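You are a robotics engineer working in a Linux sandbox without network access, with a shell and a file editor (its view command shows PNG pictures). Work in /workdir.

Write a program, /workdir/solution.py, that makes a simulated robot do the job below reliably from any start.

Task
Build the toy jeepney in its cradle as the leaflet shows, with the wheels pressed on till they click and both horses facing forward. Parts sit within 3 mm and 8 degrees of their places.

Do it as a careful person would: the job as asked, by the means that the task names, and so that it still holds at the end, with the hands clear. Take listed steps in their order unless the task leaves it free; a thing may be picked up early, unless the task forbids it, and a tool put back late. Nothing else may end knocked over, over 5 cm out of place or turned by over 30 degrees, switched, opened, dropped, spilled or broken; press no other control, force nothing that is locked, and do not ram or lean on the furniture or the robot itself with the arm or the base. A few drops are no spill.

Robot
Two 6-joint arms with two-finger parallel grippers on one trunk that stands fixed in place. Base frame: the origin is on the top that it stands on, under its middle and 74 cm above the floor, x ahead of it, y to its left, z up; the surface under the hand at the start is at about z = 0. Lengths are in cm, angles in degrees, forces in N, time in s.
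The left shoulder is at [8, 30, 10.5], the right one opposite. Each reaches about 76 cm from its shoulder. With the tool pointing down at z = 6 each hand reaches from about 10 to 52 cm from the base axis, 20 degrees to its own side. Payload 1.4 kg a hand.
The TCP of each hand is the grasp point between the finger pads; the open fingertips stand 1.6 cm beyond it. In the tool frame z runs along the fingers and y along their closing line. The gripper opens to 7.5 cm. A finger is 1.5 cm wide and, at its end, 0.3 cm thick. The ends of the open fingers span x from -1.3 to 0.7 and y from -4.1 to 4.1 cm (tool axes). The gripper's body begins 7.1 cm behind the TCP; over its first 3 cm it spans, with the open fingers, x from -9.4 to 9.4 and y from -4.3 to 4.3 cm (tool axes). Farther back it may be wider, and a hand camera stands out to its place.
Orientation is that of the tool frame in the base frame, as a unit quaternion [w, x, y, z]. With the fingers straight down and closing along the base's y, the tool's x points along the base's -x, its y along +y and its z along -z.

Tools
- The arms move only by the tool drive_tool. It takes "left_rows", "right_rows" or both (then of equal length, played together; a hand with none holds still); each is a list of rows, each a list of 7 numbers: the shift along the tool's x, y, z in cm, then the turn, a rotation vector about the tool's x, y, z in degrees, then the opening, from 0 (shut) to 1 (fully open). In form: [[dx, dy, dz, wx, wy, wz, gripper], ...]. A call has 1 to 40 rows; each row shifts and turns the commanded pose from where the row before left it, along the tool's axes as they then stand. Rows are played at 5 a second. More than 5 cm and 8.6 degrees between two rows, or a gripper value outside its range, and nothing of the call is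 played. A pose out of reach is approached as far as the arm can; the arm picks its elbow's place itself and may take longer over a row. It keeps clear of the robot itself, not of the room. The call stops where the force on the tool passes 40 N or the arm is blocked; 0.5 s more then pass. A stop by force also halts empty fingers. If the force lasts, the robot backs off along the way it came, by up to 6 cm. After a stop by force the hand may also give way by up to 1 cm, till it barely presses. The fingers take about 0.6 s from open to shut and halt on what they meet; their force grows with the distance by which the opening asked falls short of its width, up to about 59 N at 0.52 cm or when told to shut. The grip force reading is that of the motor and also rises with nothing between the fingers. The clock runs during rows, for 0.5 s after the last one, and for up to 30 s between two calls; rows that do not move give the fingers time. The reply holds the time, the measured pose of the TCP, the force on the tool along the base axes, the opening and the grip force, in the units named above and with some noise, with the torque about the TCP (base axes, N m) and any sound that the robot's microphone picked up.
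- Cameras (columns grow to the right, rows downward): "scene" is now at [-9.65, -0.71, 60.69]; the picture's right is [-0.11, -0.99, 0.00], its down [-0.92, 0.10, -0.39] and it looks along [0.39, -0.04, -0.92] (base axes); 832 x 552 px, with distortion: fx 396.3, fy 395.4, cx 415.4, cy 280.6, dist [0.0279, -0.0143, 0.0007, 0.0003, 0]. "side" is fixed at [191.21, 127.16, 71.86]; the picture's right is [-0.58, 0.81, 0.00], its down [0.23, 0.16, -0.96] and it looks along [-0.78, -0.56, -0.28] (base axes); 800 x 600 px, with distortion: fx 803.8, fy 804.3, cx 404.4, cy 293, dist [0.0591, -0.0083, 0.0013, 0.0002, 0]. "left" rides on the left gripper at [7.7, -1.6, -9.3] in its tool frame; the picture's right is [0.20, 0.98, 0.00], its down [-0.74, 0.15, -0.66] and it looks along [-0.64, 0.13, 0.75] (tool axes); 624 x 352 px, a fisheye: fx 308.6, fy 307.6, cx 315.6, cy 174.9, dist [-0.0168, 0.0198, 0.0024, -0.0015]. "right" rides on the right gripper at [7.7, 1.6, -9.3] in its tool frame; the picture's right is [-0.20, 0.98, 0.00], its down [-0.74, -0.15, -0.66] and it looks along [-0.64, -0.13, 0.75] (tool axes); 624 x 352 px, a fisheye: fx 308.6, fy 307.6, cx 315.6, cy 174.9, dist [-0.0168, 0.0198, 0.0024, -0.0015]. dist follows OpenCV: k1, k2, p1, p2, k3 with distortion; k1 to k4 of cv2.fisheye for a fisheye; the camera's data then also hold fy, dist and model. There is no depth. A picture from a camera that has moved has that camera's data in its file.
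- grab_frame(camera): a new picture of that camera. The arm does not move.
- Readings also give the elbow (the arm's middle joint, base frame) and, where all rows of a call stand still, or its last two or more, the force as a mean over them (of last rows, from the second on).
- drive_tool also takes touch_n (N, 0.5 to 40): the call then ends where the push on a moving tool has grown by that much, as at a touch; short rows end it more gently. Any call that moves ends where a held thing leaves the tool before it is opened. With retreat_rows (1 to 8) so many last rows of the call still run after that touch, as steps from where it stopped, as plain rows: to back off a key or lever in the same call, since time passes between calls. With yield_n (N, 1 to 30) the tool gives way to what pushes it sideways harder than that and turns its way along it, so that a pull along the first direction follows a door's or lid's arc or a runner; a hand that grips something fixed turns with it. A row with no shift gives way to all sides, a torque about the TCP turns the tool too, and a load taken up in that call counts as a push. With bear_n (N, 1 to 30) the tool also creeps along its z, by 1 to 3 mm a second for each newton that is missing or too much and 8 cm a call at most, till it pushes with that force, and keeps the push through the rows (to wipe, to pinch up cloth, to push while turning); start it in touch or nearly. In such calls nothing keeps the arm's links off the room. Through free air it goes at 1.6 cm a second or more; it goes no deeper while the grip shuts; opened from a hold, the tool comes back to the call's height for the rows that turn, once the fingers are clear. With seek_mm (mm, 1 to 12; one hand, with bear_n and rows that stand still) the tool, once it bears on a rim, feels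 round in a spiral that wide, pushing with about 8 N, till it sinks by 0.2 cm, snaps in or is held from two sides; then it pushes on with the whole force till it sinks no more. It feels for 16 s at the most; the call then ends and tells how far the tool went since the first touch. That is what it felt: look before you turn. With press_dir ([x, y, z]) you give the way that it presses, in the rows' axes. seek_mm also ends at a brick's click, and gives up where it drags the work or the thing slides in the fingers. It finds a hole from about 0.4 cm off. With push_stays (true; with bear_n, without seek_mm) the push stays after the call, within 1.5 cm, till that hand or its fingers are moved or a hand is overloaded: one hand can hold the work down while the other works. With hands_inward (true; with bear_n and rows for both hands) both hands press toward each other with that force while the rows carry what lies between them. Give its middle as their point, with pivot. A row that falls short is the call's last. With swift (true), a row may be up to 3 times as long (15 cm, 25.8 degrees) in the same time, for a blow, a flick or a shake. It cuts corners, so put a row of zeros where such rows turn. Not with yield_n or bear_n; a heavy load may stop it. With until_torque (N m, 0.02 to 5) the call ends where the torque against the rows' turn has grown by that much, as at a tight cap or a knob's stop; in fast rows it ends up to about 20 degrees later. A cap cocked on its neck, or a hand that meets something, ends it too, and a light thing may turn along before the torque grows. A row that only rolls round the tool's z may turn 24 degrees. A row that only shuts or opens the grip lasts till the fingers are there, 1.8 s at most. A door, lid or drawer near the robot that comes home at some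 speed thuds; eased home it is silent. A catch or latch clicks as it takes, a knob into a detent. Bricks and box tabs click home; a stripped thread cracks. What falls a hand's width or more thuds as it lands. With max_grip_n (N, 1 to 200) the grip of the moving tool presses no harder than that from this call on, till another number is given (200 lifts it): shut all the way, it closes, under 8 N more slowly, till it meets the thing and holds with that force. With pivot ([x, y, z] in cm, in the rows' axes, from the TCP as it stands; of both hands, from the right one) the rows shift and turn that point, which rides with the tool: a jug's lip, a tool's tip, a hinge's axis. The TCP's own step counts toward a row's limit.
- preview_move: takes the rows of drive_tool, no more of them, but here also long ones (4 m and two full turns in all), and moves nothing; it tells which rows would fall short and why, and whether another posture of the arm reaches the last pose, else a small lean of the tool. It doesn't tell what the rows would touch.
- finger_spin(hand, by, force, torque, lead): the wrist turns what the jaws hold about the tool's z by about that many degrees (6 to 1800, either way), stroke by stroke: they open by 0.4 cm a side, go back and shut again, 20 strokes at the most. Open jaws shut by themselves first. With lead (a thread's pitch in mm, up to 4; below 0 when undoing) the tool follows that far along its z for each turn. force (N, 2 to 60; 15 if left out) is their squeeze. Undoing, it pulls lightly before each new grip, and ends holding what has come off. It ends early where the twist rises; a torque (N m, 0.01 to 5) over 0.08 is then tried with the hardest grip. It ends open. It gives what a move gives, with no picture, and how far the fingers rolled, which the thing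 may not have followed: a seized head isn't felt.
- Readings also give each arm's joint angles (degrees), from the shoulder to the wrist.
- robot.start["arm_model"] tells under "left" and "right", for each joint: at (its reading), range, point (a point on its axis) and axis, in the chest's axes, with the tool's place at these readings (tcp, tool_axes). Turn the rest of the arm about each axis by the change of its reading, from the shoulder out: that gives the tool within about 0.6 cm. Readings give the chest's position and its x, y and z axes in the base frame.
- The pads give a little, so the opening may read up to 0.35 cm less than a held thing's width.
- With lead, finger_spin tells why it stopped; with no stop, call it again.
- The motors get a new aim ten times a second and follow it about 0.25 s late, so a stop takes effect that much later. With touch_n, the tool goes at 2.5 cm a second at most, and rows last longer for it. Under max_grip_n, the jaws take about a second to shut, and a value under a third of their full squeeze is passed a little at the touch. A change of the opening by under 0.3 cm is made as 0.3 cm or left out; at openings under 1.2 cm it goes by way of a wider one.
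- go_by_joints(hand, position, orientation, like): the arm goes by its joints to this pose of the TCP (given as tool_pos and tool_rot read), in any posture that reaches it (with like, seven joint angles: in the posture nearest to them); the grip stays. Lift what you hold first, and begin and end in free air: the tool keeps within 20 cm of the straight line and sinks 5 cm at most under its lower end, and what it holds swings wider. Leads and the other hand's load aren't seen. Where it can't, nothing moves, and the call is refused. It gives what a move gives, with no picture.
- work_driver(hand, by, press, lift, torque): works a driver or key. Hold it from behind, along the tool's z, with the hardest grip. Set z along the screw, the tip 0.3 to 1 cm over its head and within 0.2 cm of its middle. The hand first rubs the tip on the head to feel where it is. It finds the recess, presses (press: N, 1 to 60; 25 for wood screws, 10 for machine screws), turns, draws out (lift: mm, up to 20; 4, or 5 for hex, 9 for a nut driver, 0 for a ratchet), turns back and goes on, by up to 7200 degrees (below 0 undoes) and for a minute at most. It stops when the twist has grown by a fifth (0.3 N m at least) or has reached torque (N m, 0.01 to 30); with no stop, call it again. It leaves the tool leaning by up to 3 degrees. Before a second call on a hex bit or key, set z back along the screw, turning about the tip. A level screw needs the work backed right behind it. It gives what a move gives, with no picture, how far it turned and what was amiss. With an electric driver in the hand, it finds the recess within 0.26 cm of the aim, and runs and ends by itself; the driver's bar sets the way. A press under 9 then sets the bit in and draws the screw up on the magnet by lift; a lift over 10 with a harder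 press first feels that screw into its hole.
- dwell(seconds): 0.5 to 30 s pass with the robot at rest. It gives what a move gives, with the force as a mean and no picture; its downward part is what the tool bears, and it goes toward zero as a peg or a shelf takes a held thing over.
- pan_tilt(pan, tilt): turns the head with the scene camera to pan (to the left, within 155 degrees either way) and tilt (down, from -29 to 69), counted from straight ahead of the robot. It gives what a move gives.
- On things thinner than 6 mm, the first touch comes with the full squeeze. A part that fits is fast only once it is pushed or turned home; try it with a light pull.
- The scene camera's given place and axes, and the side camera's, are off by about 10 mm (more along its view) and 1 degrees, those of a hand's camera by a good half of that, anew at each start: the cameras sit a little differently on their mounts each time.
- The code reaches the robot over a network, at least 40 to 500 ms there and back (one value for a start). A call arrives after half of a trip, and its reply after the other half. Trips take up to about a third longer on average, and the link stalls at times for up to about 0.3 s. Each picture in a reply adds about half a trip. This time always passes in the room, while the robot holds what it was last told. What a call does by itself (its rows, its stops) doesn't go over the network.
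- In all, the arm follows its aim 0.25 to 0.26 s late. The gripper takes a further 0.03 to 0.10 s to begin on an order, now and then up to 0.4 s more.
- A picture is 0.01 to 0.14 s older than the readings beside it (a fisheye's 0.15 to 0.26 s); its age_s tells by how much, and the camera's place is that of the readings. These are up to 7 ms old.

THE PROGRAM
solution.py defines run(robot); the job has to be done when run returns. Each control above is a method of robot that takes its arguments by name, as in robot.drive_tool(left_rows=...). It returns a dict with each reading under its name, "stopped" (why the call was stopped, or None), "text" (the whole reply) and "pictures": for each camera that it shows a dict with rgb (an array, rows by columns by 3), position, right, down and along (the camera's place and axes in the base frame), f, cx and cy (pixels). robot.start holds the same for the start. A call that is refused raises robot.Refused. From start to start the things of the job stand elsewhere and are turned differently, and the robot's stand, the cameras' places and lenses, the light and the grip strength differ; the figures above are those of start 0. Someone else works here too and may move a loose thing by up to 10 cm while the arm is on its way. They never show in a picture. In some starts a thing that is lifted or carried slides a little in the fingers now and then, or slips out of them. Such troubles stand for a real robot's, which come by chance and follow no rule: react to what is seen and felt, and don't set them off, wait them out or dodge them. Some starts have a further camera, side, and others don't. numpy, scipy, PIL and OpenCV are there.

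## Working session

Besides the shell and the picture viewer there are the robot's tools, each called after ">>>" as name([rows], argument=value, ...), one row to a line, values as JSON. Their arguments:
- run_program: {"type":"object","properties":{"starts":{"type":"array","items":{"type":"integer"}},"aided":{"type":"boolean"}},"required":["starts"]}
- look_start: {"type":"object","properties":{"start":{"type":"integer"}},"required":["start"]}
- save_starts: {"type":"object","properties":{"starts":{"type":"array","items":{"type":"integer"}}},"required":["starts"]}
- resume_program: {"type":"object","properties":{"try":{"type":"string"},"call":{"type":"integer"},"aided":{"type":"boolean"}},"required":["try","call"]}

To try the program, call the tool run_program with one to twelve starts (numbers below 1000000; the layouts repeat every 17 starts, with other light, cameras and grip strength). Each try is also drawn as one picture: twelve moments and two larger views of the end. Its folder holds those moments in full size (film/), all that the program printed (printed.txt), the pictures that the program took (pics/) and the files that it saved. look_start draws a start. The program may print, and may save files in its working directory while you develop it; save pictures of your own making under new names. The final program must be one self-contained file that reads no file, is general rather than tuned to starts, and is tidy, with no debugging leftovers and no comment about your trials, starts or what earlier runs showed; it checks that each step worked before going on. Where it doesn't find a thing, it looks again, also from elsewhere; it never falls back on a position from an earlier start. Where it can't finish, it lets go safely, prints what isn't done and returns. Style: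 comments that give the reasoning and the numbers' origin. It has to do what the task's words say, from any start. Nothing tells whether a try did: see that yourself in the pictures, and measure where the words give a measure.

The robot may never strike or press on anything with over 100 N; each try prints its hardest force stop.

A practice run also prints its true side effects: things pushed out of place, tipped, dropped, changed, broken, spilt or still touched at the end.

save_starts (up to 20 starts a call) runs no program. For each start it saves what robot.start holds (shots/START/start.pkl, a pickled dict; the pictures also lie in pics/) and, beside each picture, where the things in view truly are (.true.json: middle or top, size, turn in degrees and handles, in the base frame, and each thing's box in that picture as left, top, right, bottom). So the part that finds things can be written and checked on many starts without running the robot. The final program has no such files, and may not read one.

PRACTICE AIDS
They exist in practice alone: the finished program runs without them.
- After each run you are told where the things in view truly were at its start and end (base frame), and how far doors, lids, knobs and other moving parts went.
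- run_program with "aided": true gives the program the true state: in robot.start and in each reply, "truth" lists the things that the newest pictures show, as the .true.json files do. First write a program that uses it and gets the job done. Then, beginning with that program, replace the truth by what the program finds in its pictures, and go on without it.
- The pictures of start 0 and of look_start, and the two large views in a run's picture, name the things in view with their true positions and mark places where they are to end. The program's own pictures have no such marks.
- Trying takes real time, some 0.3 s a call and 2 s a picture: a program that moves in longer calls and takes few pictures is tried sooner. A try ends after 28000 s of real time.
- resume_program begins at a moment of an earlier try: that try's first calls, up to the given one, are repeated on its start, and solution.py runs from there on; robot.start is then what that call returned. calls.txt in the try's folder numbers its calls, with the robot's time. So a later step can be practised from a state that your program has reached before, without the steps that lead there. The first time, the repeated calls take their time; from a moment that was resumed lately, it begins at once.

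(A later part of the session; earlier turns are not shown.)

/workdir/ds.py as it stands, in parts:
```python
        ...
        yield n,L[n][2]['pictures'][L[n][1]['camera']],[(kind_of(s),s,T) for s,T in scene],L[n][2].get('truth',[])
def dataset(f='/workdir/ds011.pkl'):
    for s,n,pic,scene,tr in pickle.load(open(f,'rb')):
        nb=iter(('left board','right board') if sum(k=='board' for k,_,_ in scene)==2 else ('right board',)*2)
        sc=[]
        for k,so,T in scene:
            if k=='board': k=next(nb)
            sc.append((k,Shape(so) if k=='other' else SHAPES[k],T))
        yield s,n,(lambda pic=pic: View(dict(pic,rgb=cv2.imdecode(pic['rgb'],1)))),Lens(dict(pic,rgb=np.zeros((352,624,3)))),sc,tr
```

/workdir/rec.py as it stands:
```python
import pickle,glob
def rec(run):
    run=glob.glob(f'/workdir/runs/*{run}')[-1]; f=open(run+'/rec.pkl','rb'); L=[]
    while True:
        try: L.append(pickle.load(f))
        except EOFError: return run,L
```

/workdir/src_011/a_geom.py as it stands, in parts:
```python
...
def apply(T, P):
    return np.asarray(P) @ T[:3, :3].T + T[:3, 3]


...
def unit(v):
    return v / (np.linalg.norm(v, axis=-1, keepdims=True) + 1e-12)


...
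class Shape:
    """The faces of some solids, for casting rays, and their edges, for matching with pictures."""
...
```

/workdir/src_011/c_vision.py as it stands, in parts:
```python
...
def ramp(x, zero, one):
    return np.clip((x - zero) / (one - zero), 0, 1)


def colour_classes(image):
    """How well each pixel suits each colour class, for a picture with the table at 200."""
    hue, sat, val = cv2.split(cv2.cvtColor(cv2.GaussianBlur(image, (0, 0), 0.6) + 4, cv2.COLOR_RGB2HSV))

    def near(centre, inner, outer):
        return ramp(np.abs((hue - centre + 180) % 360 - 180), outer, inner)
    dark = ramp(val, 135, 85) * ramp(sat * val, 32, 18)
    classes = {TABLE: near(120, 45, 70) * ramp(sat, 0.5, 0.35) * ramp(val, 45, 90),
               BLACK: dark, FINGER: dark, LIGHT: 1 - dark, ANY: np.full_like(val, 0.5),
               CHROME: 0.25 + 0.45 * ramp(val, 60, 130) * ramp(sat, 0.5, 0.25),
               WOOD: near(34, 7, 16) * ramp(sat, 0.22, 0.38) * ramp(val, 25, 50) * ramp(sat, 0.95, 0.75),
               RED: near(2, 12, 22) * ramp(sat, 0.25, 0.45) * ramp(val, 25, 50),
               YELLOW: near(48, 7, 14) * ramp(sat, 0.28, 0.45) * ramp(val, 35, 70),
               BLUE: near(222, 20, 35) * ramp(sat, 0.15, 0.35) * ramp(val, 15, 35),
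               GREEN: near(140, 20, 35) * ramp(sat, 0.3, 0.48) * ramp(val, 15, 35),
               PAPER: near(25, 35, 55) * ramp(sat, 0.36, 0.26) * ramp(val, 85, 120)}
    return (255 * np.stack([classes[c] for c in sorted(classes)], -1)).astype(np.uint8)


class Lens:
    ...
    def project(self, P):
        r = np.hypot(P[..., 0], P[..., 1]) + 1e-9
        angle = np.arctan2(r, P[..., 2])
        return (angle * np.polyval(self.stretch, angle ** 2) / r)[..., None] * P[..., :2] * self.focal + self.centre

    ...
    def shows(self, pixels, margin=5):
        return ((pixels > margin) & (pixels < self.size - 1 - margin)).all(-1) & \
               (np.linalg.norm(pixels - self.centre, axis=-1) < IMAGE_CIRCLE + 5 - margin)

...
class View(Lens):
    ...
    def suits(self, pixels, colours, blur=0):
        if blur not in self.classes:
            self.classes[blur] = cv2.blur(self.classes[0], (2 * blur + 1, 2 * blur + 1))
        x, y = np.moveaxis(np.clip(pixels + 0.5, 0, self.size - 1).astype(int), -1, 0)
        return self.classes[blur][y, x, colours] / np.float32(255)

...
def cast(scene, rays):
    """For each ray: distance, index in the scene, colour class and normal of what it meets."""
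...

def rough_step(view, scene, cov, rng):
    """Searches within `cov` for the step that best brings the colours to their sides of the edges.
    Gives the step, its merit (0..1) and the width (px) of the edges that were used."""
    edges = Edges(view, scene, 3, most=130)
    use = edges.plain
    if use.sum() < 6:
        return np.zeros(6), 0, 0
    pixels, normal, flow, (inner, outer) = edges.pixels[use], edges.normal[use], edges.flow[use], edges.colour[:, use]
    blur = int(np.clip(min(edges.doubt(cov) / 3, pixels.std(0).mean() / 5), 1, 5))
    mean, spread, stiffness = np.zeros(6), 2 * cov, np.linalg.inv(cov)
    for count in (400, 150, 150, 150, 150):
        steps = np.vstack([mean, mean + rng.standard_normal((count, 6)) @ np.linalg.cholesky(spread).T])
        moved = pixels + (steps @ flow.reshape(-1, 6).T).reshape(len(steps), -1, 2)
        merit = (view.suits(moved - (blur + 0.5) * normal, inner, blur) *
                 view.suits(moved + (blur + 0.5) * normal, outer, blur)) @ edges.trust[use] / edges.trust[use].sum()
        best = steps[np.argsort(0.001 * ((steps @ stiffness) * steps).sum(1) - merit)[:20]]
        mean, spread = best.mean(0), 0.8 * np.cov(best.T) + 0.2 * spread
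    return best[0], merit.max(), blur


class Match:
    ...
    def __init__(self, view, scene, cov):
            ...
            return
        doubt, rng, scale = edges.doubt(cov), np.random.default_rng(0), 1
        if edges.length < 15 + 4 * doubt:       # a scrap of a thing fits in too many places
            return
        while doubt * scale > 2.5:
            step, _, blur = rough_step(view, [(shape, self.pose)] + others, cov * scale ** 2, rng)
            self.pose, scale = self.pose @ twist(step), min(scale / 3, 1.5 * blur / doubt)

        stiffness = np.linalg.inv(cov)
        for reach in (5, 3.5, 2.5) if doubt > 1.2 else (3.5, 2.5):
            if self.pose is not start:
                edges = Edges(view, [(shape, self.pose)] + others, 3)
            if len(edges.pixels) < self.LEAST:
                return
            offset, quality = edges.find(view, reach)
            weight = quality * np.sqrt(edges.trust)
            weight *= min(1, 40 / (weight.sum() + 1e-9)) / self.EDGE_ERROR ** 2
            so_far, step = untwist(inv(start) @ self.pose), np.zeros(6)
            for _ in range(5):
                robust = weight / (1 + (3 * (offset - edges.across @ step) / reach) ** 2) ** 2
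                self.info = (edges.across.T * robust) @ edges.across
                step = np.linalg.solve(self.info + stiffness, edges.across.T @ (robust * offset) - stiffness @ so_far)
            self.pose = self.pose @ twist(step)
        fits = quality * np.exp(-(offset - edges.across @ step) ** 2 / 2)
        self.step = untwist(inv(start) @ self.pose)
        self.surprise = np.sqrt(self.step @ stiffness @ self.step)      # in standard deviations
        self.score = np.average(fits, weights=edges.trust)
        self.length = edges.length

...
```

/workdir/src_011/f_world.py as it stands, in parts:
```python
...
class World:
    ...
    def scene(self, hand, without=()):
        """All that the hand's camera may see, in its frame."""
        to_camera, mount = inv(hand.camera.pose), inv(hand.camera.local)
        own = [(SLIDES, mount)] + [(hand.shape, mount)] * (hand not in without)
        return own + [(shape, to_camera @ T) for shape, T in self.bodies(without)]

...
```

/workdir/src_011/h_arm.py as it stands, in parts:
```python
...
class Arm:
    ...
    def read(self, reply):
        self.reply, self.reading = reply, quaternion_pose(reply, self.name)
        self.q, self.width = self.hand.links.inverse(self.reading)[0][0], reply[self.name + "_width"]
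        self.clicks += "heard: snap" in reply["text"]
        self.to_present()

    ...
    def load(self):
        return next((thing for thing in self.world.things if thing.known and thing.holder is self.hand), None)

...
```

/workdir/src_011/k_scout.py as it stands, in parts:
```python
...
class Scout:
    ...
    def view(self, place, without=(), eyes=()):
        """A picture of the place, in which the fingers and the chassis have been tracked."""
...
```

```bash
cd /workdir; python - <<'E'
import re
def sub(f,a,b,n=1):
    s=open(f).read(); assert s.count(a)>=1,(f,a); assert n!=1 or s.count(a)==1,(f,a,s.count(a)); open(f,'w').write(s.replace(a,b))
open('ed.py','w').write('''def sub(f,a,b,n=1):
    f='/workdir/src/'+[x for x in __import__('os').listdir('/workdir/src') if x.startswith(f)][0] if len(f)==1 else f
    s=open(f).read(); assert s.count(a)>=1,(f,a); assert n!=1 or s.count(a)==1,(f,a,s.count(a)); open(f,'w').write(s.replace(a,b))
''')
E
python - <<'E'
import sys; sys.path.insert(0,'/workdir')
from ed import sub
sub('c','YELLOW: near(48, 7, 14) * ramp(sat, 0.28, 0.45) * ramp(val, 35, 70),','YELLOW: near(44, 9, 16) * ramp(sat, 0.3, 0.55) * ramp(val, 35, 70),')
sub('c','''        stiffness = np.linalg.inv(cov)
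        for reach in (5, 3.5, 2.5) if doubt > 1.2 else (3.5, 2.5):
''','''        # Rounded edges and errors of the shapes come to about 0.5 mm, which is a pixel at 14 cm.
        stiffness = np.linalg.inv(cov)
        coarse = np.clip(14 / np.median(np.linalg.norm(apply(start, edges.points), axis=1)), 1, 2)
        for reach in coarse * np.array((5, 3.5, 2.5) if doubt > 1.2 else (3.5, 2.5)):
''')
sub('c','/ self.EDGE_ERROR ** 2','/ (coarse * self.EDGE_ERROR) ** 2')
sub('c','np.exp(-(offset - edges.across @ step) ** 2 / 2)','np.exp(-((offset - edges.across @ step) / coarse) ** 2 / 2)')
sub('c','''def rough_step(''','''def presence(view, scene):
    """The share of the first thing's pixels that look more like it than like what is behind it.
    This needs no sharp edges. It is nan if too little of the thing shows."""
    shape, T = scene[0]
    P = apply(T, shape.centre + (shape.hi.max(0) - shape.centre) * np.random.default_rng(0).uniform(-0.9, 0.9, (400, 3)))
    P = P[view.shows(view.project(P)) & (P[:, 2] > 1)]
    (_, who, own, _), behind = cast(scene, unit(P)), cast(scene[1:], unit(P))[2]
    use = (who == 0) & (own != behind) & ~np.isin(own, (CHROME, ANY))
    if use.sum() < 60:
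        return np.nan
    pixels = view.project(P[use])
    return np.mean(view.suits(pixels, own[use]) > np.maximum(view.suits(pixels, behind[use]) - 0.1, 0.3))


def rough_step(''')
E
python - <<'E'
import sys; sys.path.insert(0,'/workdir')
from ed import sub
sub('/workdir/ds.py',"Shape(so) if k=='other' else SHAPES[k]","cached(so) if k=='other' else SHAPES[k]")
sub('/workdir/ds.py',"def dataset(","_C={}\ndef cached(so):\n    key=(len(so),so[0][0].round(2).tobytes())\n    if key not in _C: _C[key]=Shape(so)\n    return _C[key]\ndef dataset(")
E
export OMP_NUM_THREADS=1 OPENBLAS_NUM_THREADS=1; time python t22.py /tmp/new.pkl
```

```text
bench      near   22 score [0.45 0.48 0.65] pres [0.67 0.7  0.81] 0
bench      far   134 score [0.29 0.35 0.62] pres [0.72 0.78 0.92] 7
bench      neg    44 score [0.01 0.04 0.13] pres [0.   0.16 0.25] 1
board      near    2 score [0.58 0.59 0.62] pres [0.91 0.91 0.93] 0
board      far   207 score [0.54 0.63 0.8 ] pres [0.94 0.96 0.99] 4
board      neg   203 score [0.07 0.24 0.38] pres [0.69 0.96 0.99] 31
bonnet     near    4 score [0.52 0.53 0.55] pres [0.89 0.89 0.95] 0
bonnet     far    80 score [0.38 0.52 0.68] pres [0.75 0.92 0.96] 2
bonnet     neg    40 score [0.03 0.08 0.21] pres [0.12 0.38 0.49] 2
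chassis    near   16 score [0.43 0.43 0.52] pres [0.97 0.97 0.99] 0
chassis    far   118 score [0.17 0.38 0.55] pres [0.9  0.93 0.98] 27
horse      near   20 score [0.42 0.49 0.62] pres [nan nan nan] 20
horse      far   114 score [0.33 0.38 0.48] pres [nan nan nan] 114
panel      near   18 score [0.38 0.4  0.46] pres [0.48 0.59 0.72] 0
panel      far   175 score [0.14 0.22 0.63] pres [0.3  0.39 0.6 ] 24
roof       near   36 score [0.52 0.65 0.72] pres [0.93 0.94 0.96] 0
roof       far    51 score [0.22 0.41 0.62] pres [0.09 0.89 0.93] 5
roof       neg    32 score [0.02 0.06 0.11] pres [0.15 0.36 0.56] 0
sign       near    8 score [0.43 0.48 0.62] pres [0.73 0.77 0.84] 0
sign       far    71 score [0.42 0.55 0.83] pres [0.36 0.63 0.96] 9
sign       neg    37 score [0.01 0.12 0.39] pres [0.   0.23 0.52] 1
wheel      near   24 score [0.67 0.71 0.86] pres [0.99 0.99 1.  ] 2
wheel      far   318 score [0.5  0.62 0.89] pres [0.82 0.88 0.98] 33
windscreen near    6 score [0.68 0.69 0.89] pres [0.89 0.89 0.91] 3
windscreen far   118 score [0.39 0.53 0.68] pres [0.78 0.88 0.99] 16
numpy/lib/_nanfunctions_impl.py:1406: RuntimeWarning: All-NaN slice encountered
  return _nanquantile_unchecked(

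real	4m48.700s
user	3m43.932s
sys	0m7.064s
```

```bash
cd /workdir; cat ov.py; python - <<'E'
import pickle,numpy as np
o=pickle.load(open('/tmp/new.pkl','rb'))
print([(s,n,round(d),round(sc,2),round(l)) for k,s,n,d,r,sc,l,p in o if k=='panel' and d<14])
print([(s,n,round(d),round(sc,2),round(l)) for k,s,n,d,r,sc,l,p in o if k=='panel' and d>=14 and sc<.25])
print([(s,n,round(d),round(sc,2),round(l)) for k,s,n,d,r,sc,l,p in o if k=='bench' and r==0 and sc<.36])
E
```

```text
# overlays of looks: ov.py run n1 n2 ... [x=scale] [c=x,y,w,h] [raw] [cols=3]
from load import *
a=sys.argv[2:]; o=dict(x.split('=') for x in a if '=' in x); run=glob.glob(f'/workdir/runs/*{sys.argv[1]}')[-1]; ims=[]; ns=[x for x in a if x.isdigit()]
sc=float(o.get('x',1)); crop=eval(o['c']) if 'c' in o else None
for n in ns:
    im,lens,scene=pickle.load(open(f'{run}/o{int(n):04d}.pkl','rb')); lens.image=im
    ims.append(draw(None,Shot(None,None,None,lens),sc,crop,float(o.get('g',.75)),[] if 'raw' in a else [(Shape(s),T) for s,T in scene]))
mont(ims,int(o.get('cols',3)),ns)
[(1, 322, 14, np.float64(0.69), 226), (7, 230, 14, np.float64(0.46), 512), (7, 232, 14, np.float64(0.37), 512), (7, 234, 14, np.float64(0.38), 504), (7, 260, 14, np.float64(0.45), 417), (7, 280, 14, np.float64(0.45), 452), (7, 296, 14, np.float64(0.49), 462), (7, 300, 14, np.float64(0.51), 471), (7, 306, 14, np.float64(0.41), 445), (7, 324, 14, np.float64(0.51), 432), (7, 330, 14, np.float64(0.46), 411), (7, 344, 14, np.float64(0.43), 411), (7, 354, 14, np.float64(0.51), 456), (7, 362, 14, np.float64(0.53), 447), (7, 368, 14, np.float64(0.43), 413), (7, 396, 14, np.float64(0.44), 468), (8, 46, 13, np.float64(0.5), 304), (8, 48, 12, np.float64(0.47), 773)]
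[(0, 130, 20, np.float64(0.25), 389), (0, 132, 19, np.float64(0.17), 450), (0, 134, 18, np.float64(0.14), 547), (0, 138, 16, np.float64(0.12), 558), (0, 146, 21, np.float64(0.04), 97), (6, 144, 29, np.float64(0.09), 58), (7, 196, 29, np.float64(0.23), 390), (7, 260, 16, np.float64(0.14), 979), (7, 280, 16, np.float64(0.14), 946), (7, 296, 15, np.float64(0.21), 1052), (7, 300, 16, np.float64(0.14), 860), (7, 306, 15, np.float64(0.11), 1090), (7, 324, 15, np.float64(0.14), 991), (7, 330, 15, np.float64(0.19), 1087), (7, 344, 15, np.float64(0.2), 1202), (7, 354, 15, np.float64(0.2), 963), (7, 362, 16, np.float64(0.12), 857), (7, 368, 14, np.float64(0.21), 1215), (7, 396, 15, np.float64(0.14), 987), (10, 248, 20, np.float64(0.22), 46)]
[(1, 332, 17, np.float64(0.09), 454), (3, 72, 18, np.float64(0.3), 161), (3, 74, 18, np.float64(0.24), 151), (3, 194, 18, np.float64(0.26), 158), (6, 88, 23, np.float64(0.36), 439), (7, 280, 18, np.float64(0.35), 567), (7, 324, 17, np.float64(0.33), 497), (7, 344, 16, np.float64(0.33), 525), (7, 354, 17, np.float64(0.34), 475), (7, 362, 18, np.float64(0.32), 365), (7, 368, 16, np.float64(0.35), 540), (7, 396, 17, np.float64(0.29), 492), (8, 42, 17, np.float64(0.36), 215), (8, 86, 28, np.float64(0.21), 30), (16, 68, 15, np.float64(0.32), 673), (16, 80, 18, np.float64(0.29), 298), (16, 92, 18, np.float64(0.31), 297)]
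```

```bash
cd /workdir; python ov.py 011_start7 230 232 260 306 raw cols=2 x=1.3; cp v/m.jpg v/m1.jpg; python ov.py 011_start7 230 232 260 306 cols=2 x=1.3
```

```text
(no output)
```

View /workdir/v/m1.jpg

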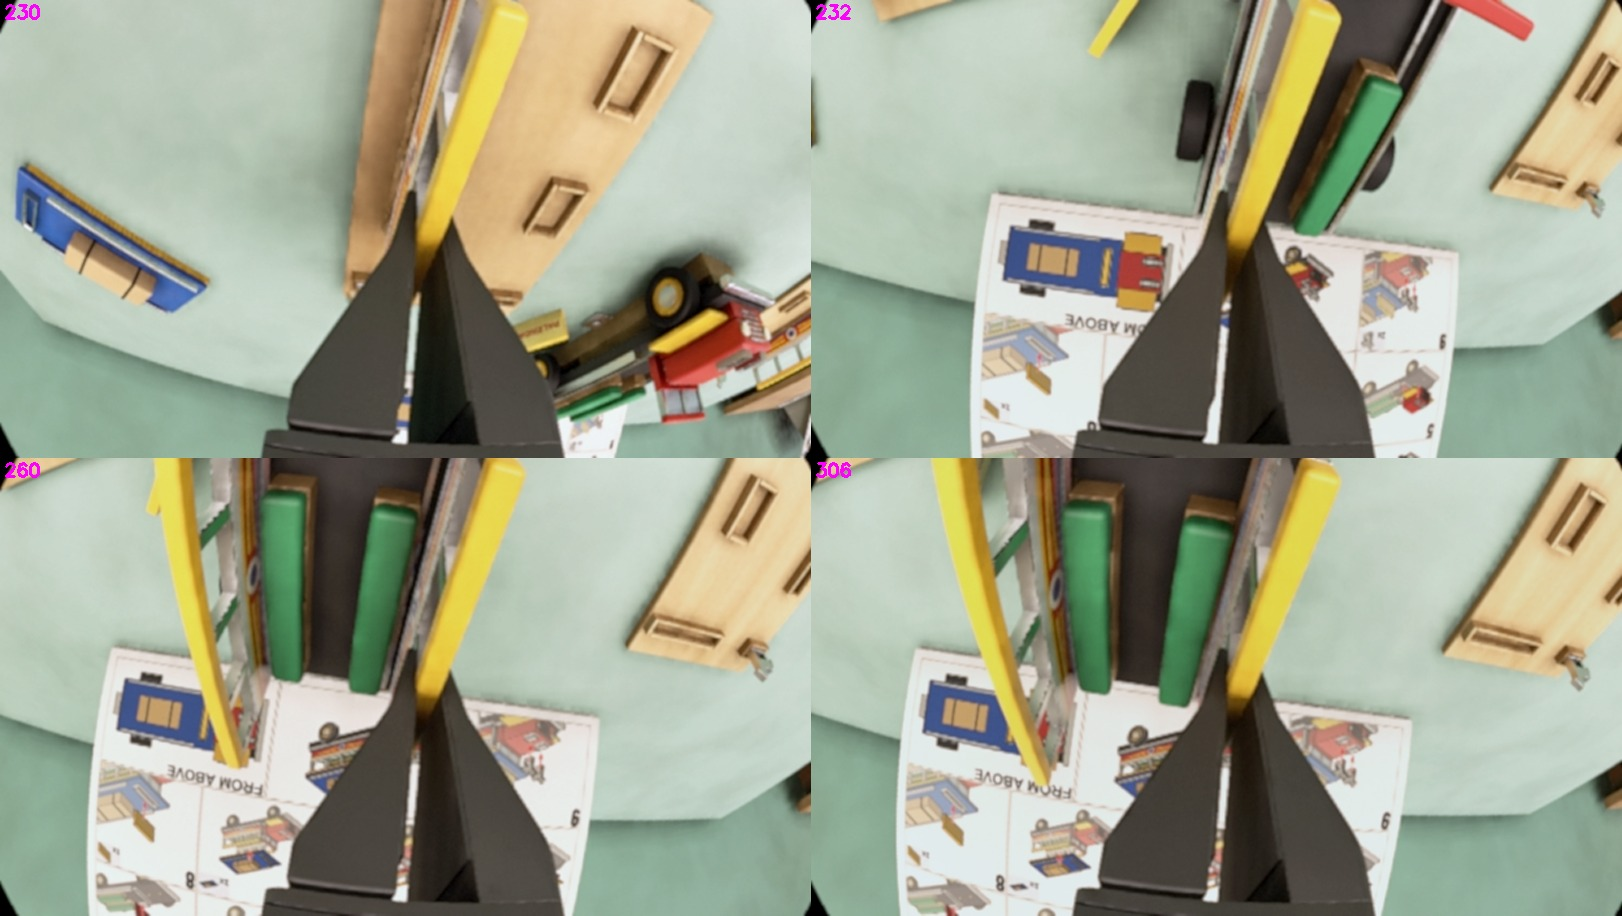

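View /workdir/v/m.jpg

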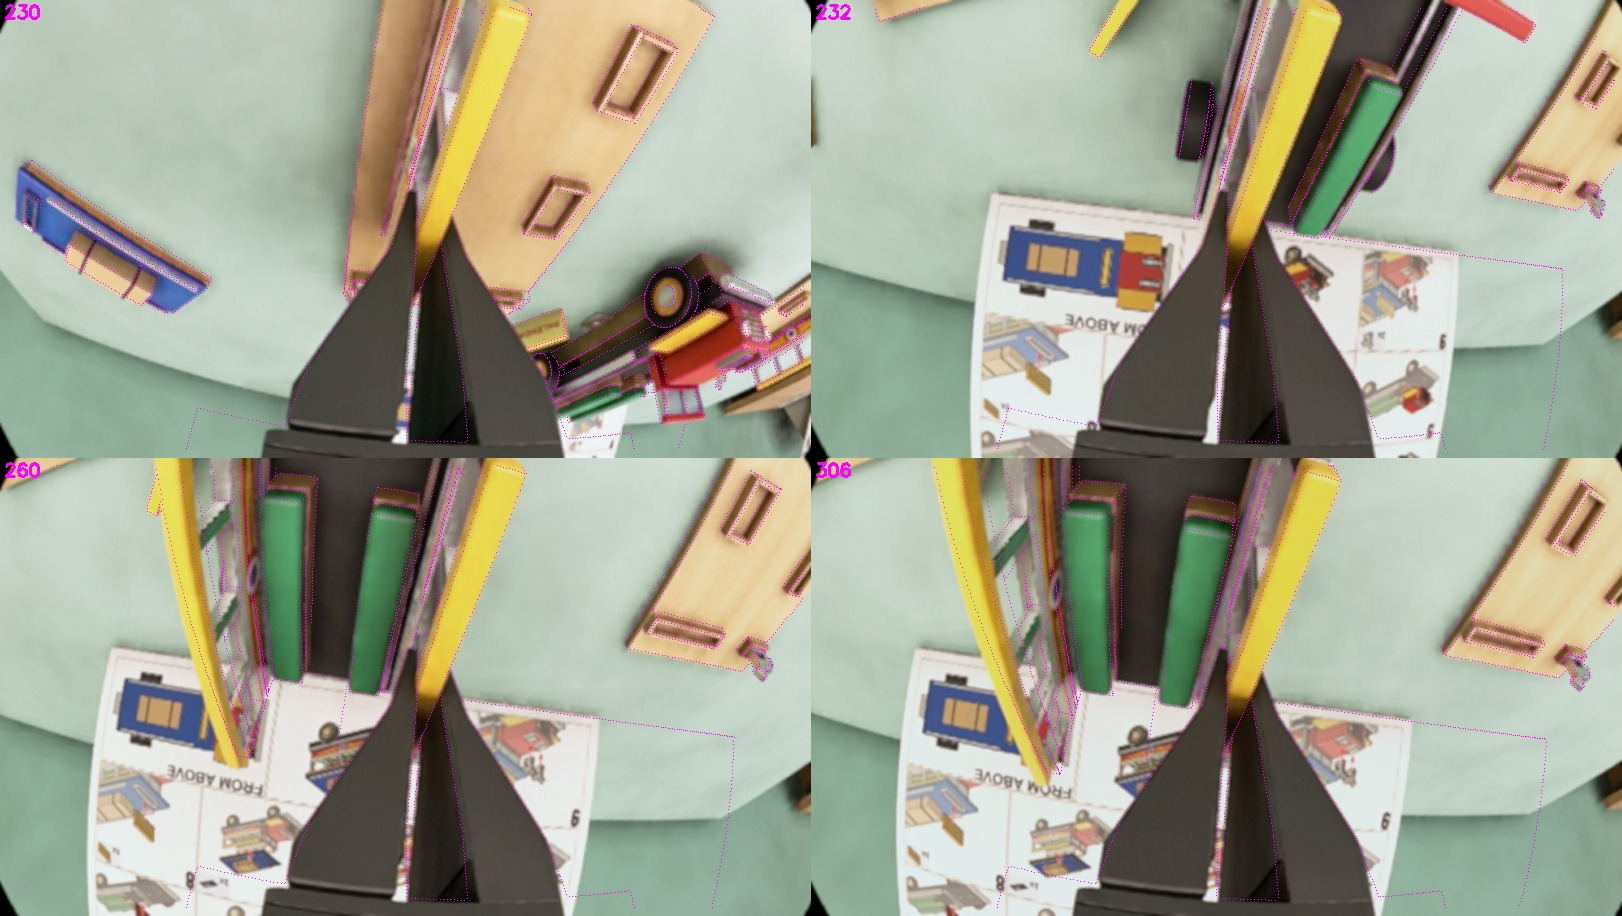

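```bash
cd /workdir; awk '$1>=226 && $1<=268' runs/011_start7/log.txt | cut -c1-250; cat ins.py | head -30
```

```text
 226  361.7  22.6m   look hand 0.68/1.1/807, right board 0.68/0.4/655, panel 0.77/0.2/325, chassis 0.45/1.1/389 || true -13.8 -26.2 3.9 yaw 10 err 0.19 -0.08 -0.06
 227  364.3  22.7m l rows 5  lag -0.15 0.14 0.13 | -0.1 0.1 0.2 F 0 0 2 w 1.85  
 228  365.5  22.8m l rows 2  lag -0.18 0.16 0.08 | -0.1 0.1 0.2 F -2 3 0 w 0.59  
 228  365.5  22.8m   gripped 0.59 of 0.66 off 0.01 0.05 0.12 | 0.2 0.2 -0.0
 229  367.1  22.9m l rows 5  lag -0.29 0.28 0.03 | -0.1 0.1 -0.0 F 3 -3 -0 w 0.59  
 230  367.1  22.9m   look hand 0.60/1.4/653, panel 0.37/1.6/511, chassis 0.45/0.9/420, right board 0.67/1.5/718 || true -13.8 -26.3 5.3 yaw 10 err 0.11 -0.07 -0.05
 231  371.1  23.1m l rows 10  lag -0.17 0.17 0.09 | 0.4 0.2 0.1 F 2 -1 -0 w 0.59  
 232  371.1  23.1m   look hand 0.55/1.0/682, panel! 0.32/1.2/504, chassis 0.45/0.5/266, right board 0.78/1.0/53, sign 0.86/1.6/96 || true 4.0 -3.8 10.6 yaw 0 err -0.09 0.06 -0.11
 233  373.5  23.2m l rows 4  lag -0.20 0.16 0.13 | 0.1 0.3 0.2 F -1 -1 1 w 0.59  
 234  373.5  23.3m   look hand 0.59/1.1/683, panel! 0.31/1.1/477, chassis 0.44/0.7/285, right board 0.82/1.4/78, sign 0.82/1.2/120 || true 4.1 -3.6 9.1 yaw -1 err -0.05 0.01 -0.05
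 235  375.5  23.4m l rows 2  lag -0.22 0.30 0.12 | -0.1 0.1 0.1 F 1 1 1 w 0.59  
 236  376.5  23.4m l rows 2  lag -0.25 0.24 0.09 | -0.1 -0.1 0.1 F -2 0 -1 w 0.59  
 236  376.5  23.4m   hover -0.03 0.06 1.08 | 0.0 0.2 -0.0 in hand 0.73 -0.09 5.71 | 0.2 -170.1 -1.6
 237  378.1  23.5m l rows 5  lag -0.17 0.31 0.27 | -0.1 0.1 0.2 F 2 -1 6 w 0.59  
 237  378.1  23.5m   seated 0.05 -0.07 0.54 | -0.0 -0.3 0.1 in hand 0.73 -0.09 5.71 | 0.2 -170.1 -1.6
 238  379.4  23.6m l rows 4  lag -0.25 0.34 0.52 | -0.4 0.5 0.3 F -5 1 8 w 0.59  
 238  379.4  23.6m   seated -0.10 -0.05 0.16 | -0.4 -0.3 0.1 in hand 0.73 -0.09 5.71 | 0.2 -170.1 -1.6
 239  379.4  23.7m   look hand 0.54/1.2/670, panel! 0.30/2.0/475, chassis 0.36/1.4/284, right board 0.85/1.4/94, sign 0.79/1.7/132 || true 4.3 -3.6 8.2 yaw 0 err -0.25 0.04 -0.16 CHASSIS z 3.9
 240  382.9  23.8m l rows 8  lag -0.19 0.27 -0.08 | -0.2 0.1 -0.3 F 0 -0 -1 w 1.41  
 241  382.9  23.9m   look hand 0.69/0.7/834, chassis! 0.30/1.0/289, panel 0.39/1.4/290, right board 0.77/0.7/54, sign 0.88/1.8/93 || true 4.3 -3.5 8.3 yaw 1 err -0.12 0.04 -0.43
 241  382.9  23.9m   LEFT panel 0.00 0.04 0.00 | -0.7 0.6 0.7
 241  382.9  23.9m MOVE panel left cost 0.1 grip -0.25 0.00 5.87 | 0.0 170.0 0.0 skew 0 0 0 to chassis
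 242  387.0  24.0m l rows 10  lag -0.26 0.20 0.08 | -0.1 -0.4 0.2 F 2 3 2 w 1.92  
 243  387.0  24.1m   look hand 0.64/0.2/811, left board 0.77/1.4/639, panel 0.72/0.7/276, chassis 0.39/0.6/385 || true -8.1 28.2 3.9 yaw 5 err 0.24 -0.08 0.13
 244  389.2  24.1m l rows 4  lag -0.28 0.13 0.05 | 0.1 -0.0 0.1 F -1 -0 1 w 1.92  
 245  389.2  24.2m   look hand 0.66/0.2/800, left board 0.77/1.4/692, panel 0.73/0.7/328, chassis! 0.34/0.7/329 || true -8.1 28.2 3.9 yaw 5 err 0.25 -0.08 0.12
 246  391.4  24.2m l rows 5  lag -0.29 0.19 0.28 | 0.1 0.3 -0.4 F -1 1 1 w 1.92  
 247  392.6  24.3m l rows 2  lag -0.24 0.23 0.16 | 0.2 0.2 -0.0 F -1 0 2 w 0.59  
 247  392.6  24.3m   gripped 0.59 of 0.66 off -0.03 -0.12 -0.10 | -0.1 -0.3 0.1
 248  394.2  24.3m l rows 5  lag -0.20 0.14 -0.05 | 0.0 0.2 -0.0 F -0 1 -1 w 0.59  
 249  394.2  24.4m   look hand 0.53/1.0/694, panel 0.43/1.6/401, chassis! 0.34/0.7/293, left board 0.75/1.0/492 || true -8.0 28.2 5.2 yaw 5 err 0.30 -0.07 0.11
 250  397.8  24.5m l rows 10  lag -0.00 0.38 0.19 | -0.2 0.3 -0.1 F -2 -0 -1 w 0.59  
 251  397.8  24.6m   look hand 0.55/1.1/691, panel 0.51/0.5/415, chassis! 0.34/0.7/51, sign 0.76/0.6/69 || true 4.0 3.2 10.7 yaw 0 err 0.04 -0.01 -0.10
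 252  400.2  24.7m l rows 4  lag -0.28 0.51 0.06 | -0.2 -0.2 -0.1 F 2 0 -1 w 0.59  
 253  400.2  24.7m   look hand 0.60/1.1/690, panel 0.44/0.8/411, chassis! 0.08/0.3/128, sign 0.96/0.8/51 || true 3.9 3.4 8.9 yaw 1 err -0.02 0.02 -0.05
 254  402.2  24.8m l rows 2  lag -0.27 0.50 0.07 | -0.1 -0.1 0.1 F 2 -0 1 w 0.59  
 254  402.2  24.8m   hover 0.03 0.01 1.10 | 0.0 -0.2 0.2 in hand 0.71 0.07 5.96 | 0.3 -169.7 1.0
 255  403.8  24.9m l rows 5  lag -0.22 0.40 0.16 | -0.2 0.1 0.4 F 2 -0 1 w 0.59  
 255  403.8  24.9m   seated 0.06 0.08 0.45 | -0.1 -0.2 0.3 in hand 0.71 0.07 5.96 | 0.3 -169.7 1.0
 256  405.1  25.0m l rows 4  lag -0.16 0.34 0.17 | -0.4 0.0 0.3 F -4 -0 -1 w 0.59  
 256  405.1  25.0m   seated 0.06 0.03 -0.02 | -0.2 0.1 -0.2 in hand 0.71 0.07 5.96 | 0.3 -169.7 1.0
 257  405.1  25.1m   look hand 0.41/0.9/689, panel 0.40/0.4/408, chassis! 0.10/0.4/138 || true 4.2 3.7 7.9 yaw 0 err 0.01 -0.12 -0.05
 258  407.9  25.2m l rows 4  lag -0.13 0.38 0.06 | -0.4 0.0 0.2 F -2 -0 -2 w 0.59  
 259  408.9  25.3m l rows 2  lag -0.13 0.37 0.06 | -0.3 0.0 -0.2 F 4 -0 2 w 0.59  
 260  408.9  25.3m   look hand 0.57/1.1/695, panel 0.43/0.3/410, chassis! 0.32/0.7/125, sign 0.71/2.0/54 || true 4.1 3.7 9.0 yaw 0 err 0.08 -0.05 -0.02
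 261  411.2  25.4m l rows 2  lag -0.13 0.33 0.07 | -0.1 0.0 -0.2 F 2 1 -0 w 0.59  
 261  411.2  25.4m   hover -0.00 0.06 1.11 | 0.2 0.0 -0.0 in hand 0.72 0.07 5.95 | 0.3 -169.5 1.0
 262  412.8  25.5m l rows 5  lag -0.16 0.22 0.31 | 0.1 -0.0 -0.3 F 4 -1 7 w 0.59  
 262  412.8  25.5m   seated -0.08 0.13 0.58 | 0.2 0.0 -0.0 in hand 0.72 0.07 5.95 | 0.3 -169.5 1.0
 263  413.9  25.6m l rows 3  lag -0.28 0.21 -0.02 | 0.1 -0.1 -0.3 F -2 0 -2 w 0.59  
 264  414.9  25.6m l rows 2  lag -0.31 0.11 -0.12 | 0.1 -0.0 -0.2 F 1 -2 -2 w 0.59  
 265  414.9  25.7m   look hand 0.59/1.1/695, panel 0.43/0.8/426, chassis! 0.20/0.5/146, sign 0.93/1.4/41 || true 3.9 3.6 8.9 yaw 0 err 0.04 -0.03 0.01
 266  417.2  25.8m l rows 2  lag -0.25 0.13 0.01 | -0.2 -0.3 -0.4 F 0 0 -3 w 0.59  
 267  418.2  25.8m l rows 2  lag -0.29 0.30 0.08 | -0.3 -0.4 -0.4 F 4 1 1 w 0.59  
 268  419.2  25.8m l rows 2  lag -0.29 0.38 0.16 | -0.2 -0.5 -0.1 F 3 0 1 w 0.59  
 268  419.2  25.8m   hover -0.19 -0.09 1.18 | 0.0 0.1 0.2 in hand 0.77 0.07 5.94 | 0.4 -169.0 0.9
# summary of insertion attempts: ins.py RUNPREFIX [kinds]
import sys,glob,re
for d in sorted(glob.glob(f'/workdir/runs/{sys.argv[1]}*')):
    kind=None; last=''; out=[]
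    for l in open(d+'/log.txt'):
        w=l.split()
        if 'MOVE' in w: kind=w[4]; show=len(sys.argv)<3 or kind in sys.argv[2:]; cnt=0; show and out.append(f"\n {w[0]} {kind} {w[5][0]} c{w[7]} skew {' '.join(w[-5:-2])} to {w[-1]}:")
        elif kind and show:
            if 'look' in w and 'err' in w: last=' '.join(w[w.index('err')+1:][:3]); tr=' '.join(w[w.index('true')+1:][:3])
            if 'hover' in w:
                cnt+=1
                if cnt<=5: out.append(f"\n     {w[0]} hover[{' '.join(w[4:7])}] err[{last}]")
            elif 'seated' in w and cnt<=5: out.append(f" ->[{' '.join(w[4:7])}]")
            elif 'press' in w and cnt<=5: out.append(f" p{w[4]}:{w[5]}")
            elif 'LEFT' in w: out.append(f"\n     LEFT after {cnt} true {tr} err {last}")
            elif 'SETBACK' in w: out.append('\n     SETBACK '+' '.join(w[4:]))
    if out: print(d[-11:],''.join(out))
```

```bash
cd /workdir; cat t20.py | head -30; grep -n "last_place\|\.lose()\|\.known" src/*.py | wc -l; python - <<'E'
import pickle,numpy as np
o=pickle.load(open('/tmp/new.pkl','rb'))
print([(s,n,round(d),round(float(sc),2)) for k,s,n,d,r,sc,l,p in o if k=='sign' and r==0 and s in(4,13,5)])
E
cat t5.py | head -40
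```

```text
from ds import *
ims=[]
for s in (0,1,2,3,4,5,6,7,8,10,16):
    best=[]
    for n,pic,scene,tr in looks(f'011_start{s}'):
        for k,so,T in scene:
            if k=='sign':
                eye=inv(T)[:3,3]-(0,0,1.3); d=np.linalg.norm(eye); lens=Lens(pic)
                sg=np.sign(eye[0]); g=np.stack(np.meshgrid(sg*np.linspace(-2.8,2.8,224),np.linspace(2.9,-.3,128)),-1); P=np.concatenate([np.full((128,224,1),.35*sg),g],-1)
                px=lens.project(apply(T,P))
                if lens.shows(px).all(): best.append((abs(eye[0])/d**2,n,cv2.remap(pic['rgb'],px.astype(np.float32),None,cv2.INTER_CUBIC)))
    best.sort(key=lambda b:-b[0])
    for b in best[:1]+best[3:4]+best[7:8]:
        im=b[2].copy(); cv2.putText(im,f'{s}:{b[1]}',(2,12),0,.45,(255,0,255),1); ims.append(im)
while len(ims)%6: ims.append(ims[0]*0)
cv2.imwrite('v/m.jpg',np.vstack([np.hstack(ims[k:k+6]) for k in range(0,len(ims),6)])[...,::-1])
27
[(4, 78, 25, 0.98), (4, 80, 24, 0.82), (4, 94, 24, 0.9), (4, 118, 25, 0.89), (4, 122, 24, 0.9), (4, 128, 26, 0.83), (4, 130, 25, 0.86), (4, 142, 25, 0.88), (4, 178, 24, 0.9), (4, 198, 25, 0.91), (4, 248, 24, 0.93), (4, 262, 25, 0.9), (13, 22, 25, 0.32), (13, 44, 25, 0.11)]
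from load import *
V=len(sys.argv)==2
for s in map(int,sys.argv[1:]):
    W,shots,tr=survey(s); shots=shots[:9]
    def hook(what,W,shot,thing,m,x):
        k=[i for i,s in enumerate(shots) if s is shot][0]
        if what=='track' and m.length: print(f'{k}:{m.score:.2f}/{m.surprise:.1f}/{m.length:.0f}',end=' ')
        if what=='fit': print(f'[{k} {m.lying[0,3]:.0f},{m.lying[1,3]:.0f},{yaw_of(m.lying)/DEG:.0f} {m.score:.2f}/{m.evidence:.1f}]',end=' ')
    SC={}
    def hook2(what,W,shot,thing,m,x):
        if V: hook(what,W,shot,thing,m,x)
        if what=='fit': SC[id(thing)]=max(SC.get(id(thing),0),m.score)
    TR['hook']=hook2
    t0=time.time(); out=[]
    for k in (3,4,2,5): W.track(shots[k],shots[k].hand)
    for kind in ('chassis','left board','right board','leaflet','roof','bonnet','bench','bench','sign'):
        th=W.add(kind); t=time.time(); shape=where=None
        if V: print('\n'+kind,end=' ')
        if 'board' in kind:
            side=1 if 'left' in kind else -1; shape=stocked_board(side); where=lambda p:side*apply(inv(W.things[0].pose),[*p,0])[1]>0
        rests=[resting(kind,(0,0,0))]+[resting(kind,(0,90,0))]*(kind=='sign')
        if W.find(th,shots,rests,shape,where):
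            if 'board' in kind:
                for k,T,_ in board_slots(side)[:5 if side>0 else 4]: W.add(k).put(th,T,spread(.08,2))
            th.n=W.track_in(shots,th)
    for th in W.things:
        if th.holder is not None: continue
        if not th.known: out.append(th.kind+' MISSING'); continue
        k=th.kind.split()[-1]; c=[t for (kk,_),t in tr.items() if kk==k]
        if not c: out.append(f'{k[:4]} ?'); continue
        p=apply(th.pose,th.shape.centre); t=min(c,key=lambda t:np.linalg.norm(p-t['centre'])); p[2]=t['centre'][2]; m=180 if k in LOOK_ALIKE_TURNED else 360
        e=(yaw_of(th.pose)/DEG-t['yaw']-90*(k in('board','leaflet'))+m/2)%m-m/2; d=np.linalg.norm(p-t['centre'])
        out.append(f"{k[:4]}{th.n} {SC.get(id(th),0):.2f} {d:.1f}/{e:.0f}"+' BAD'*int(d>3 or abs(e)>10))
    print('\n'*V,s,round(time.time()-t0),' | '.join(out),flush=True)
if V: mont([draw(W,sh) for sh in shots],3)
```

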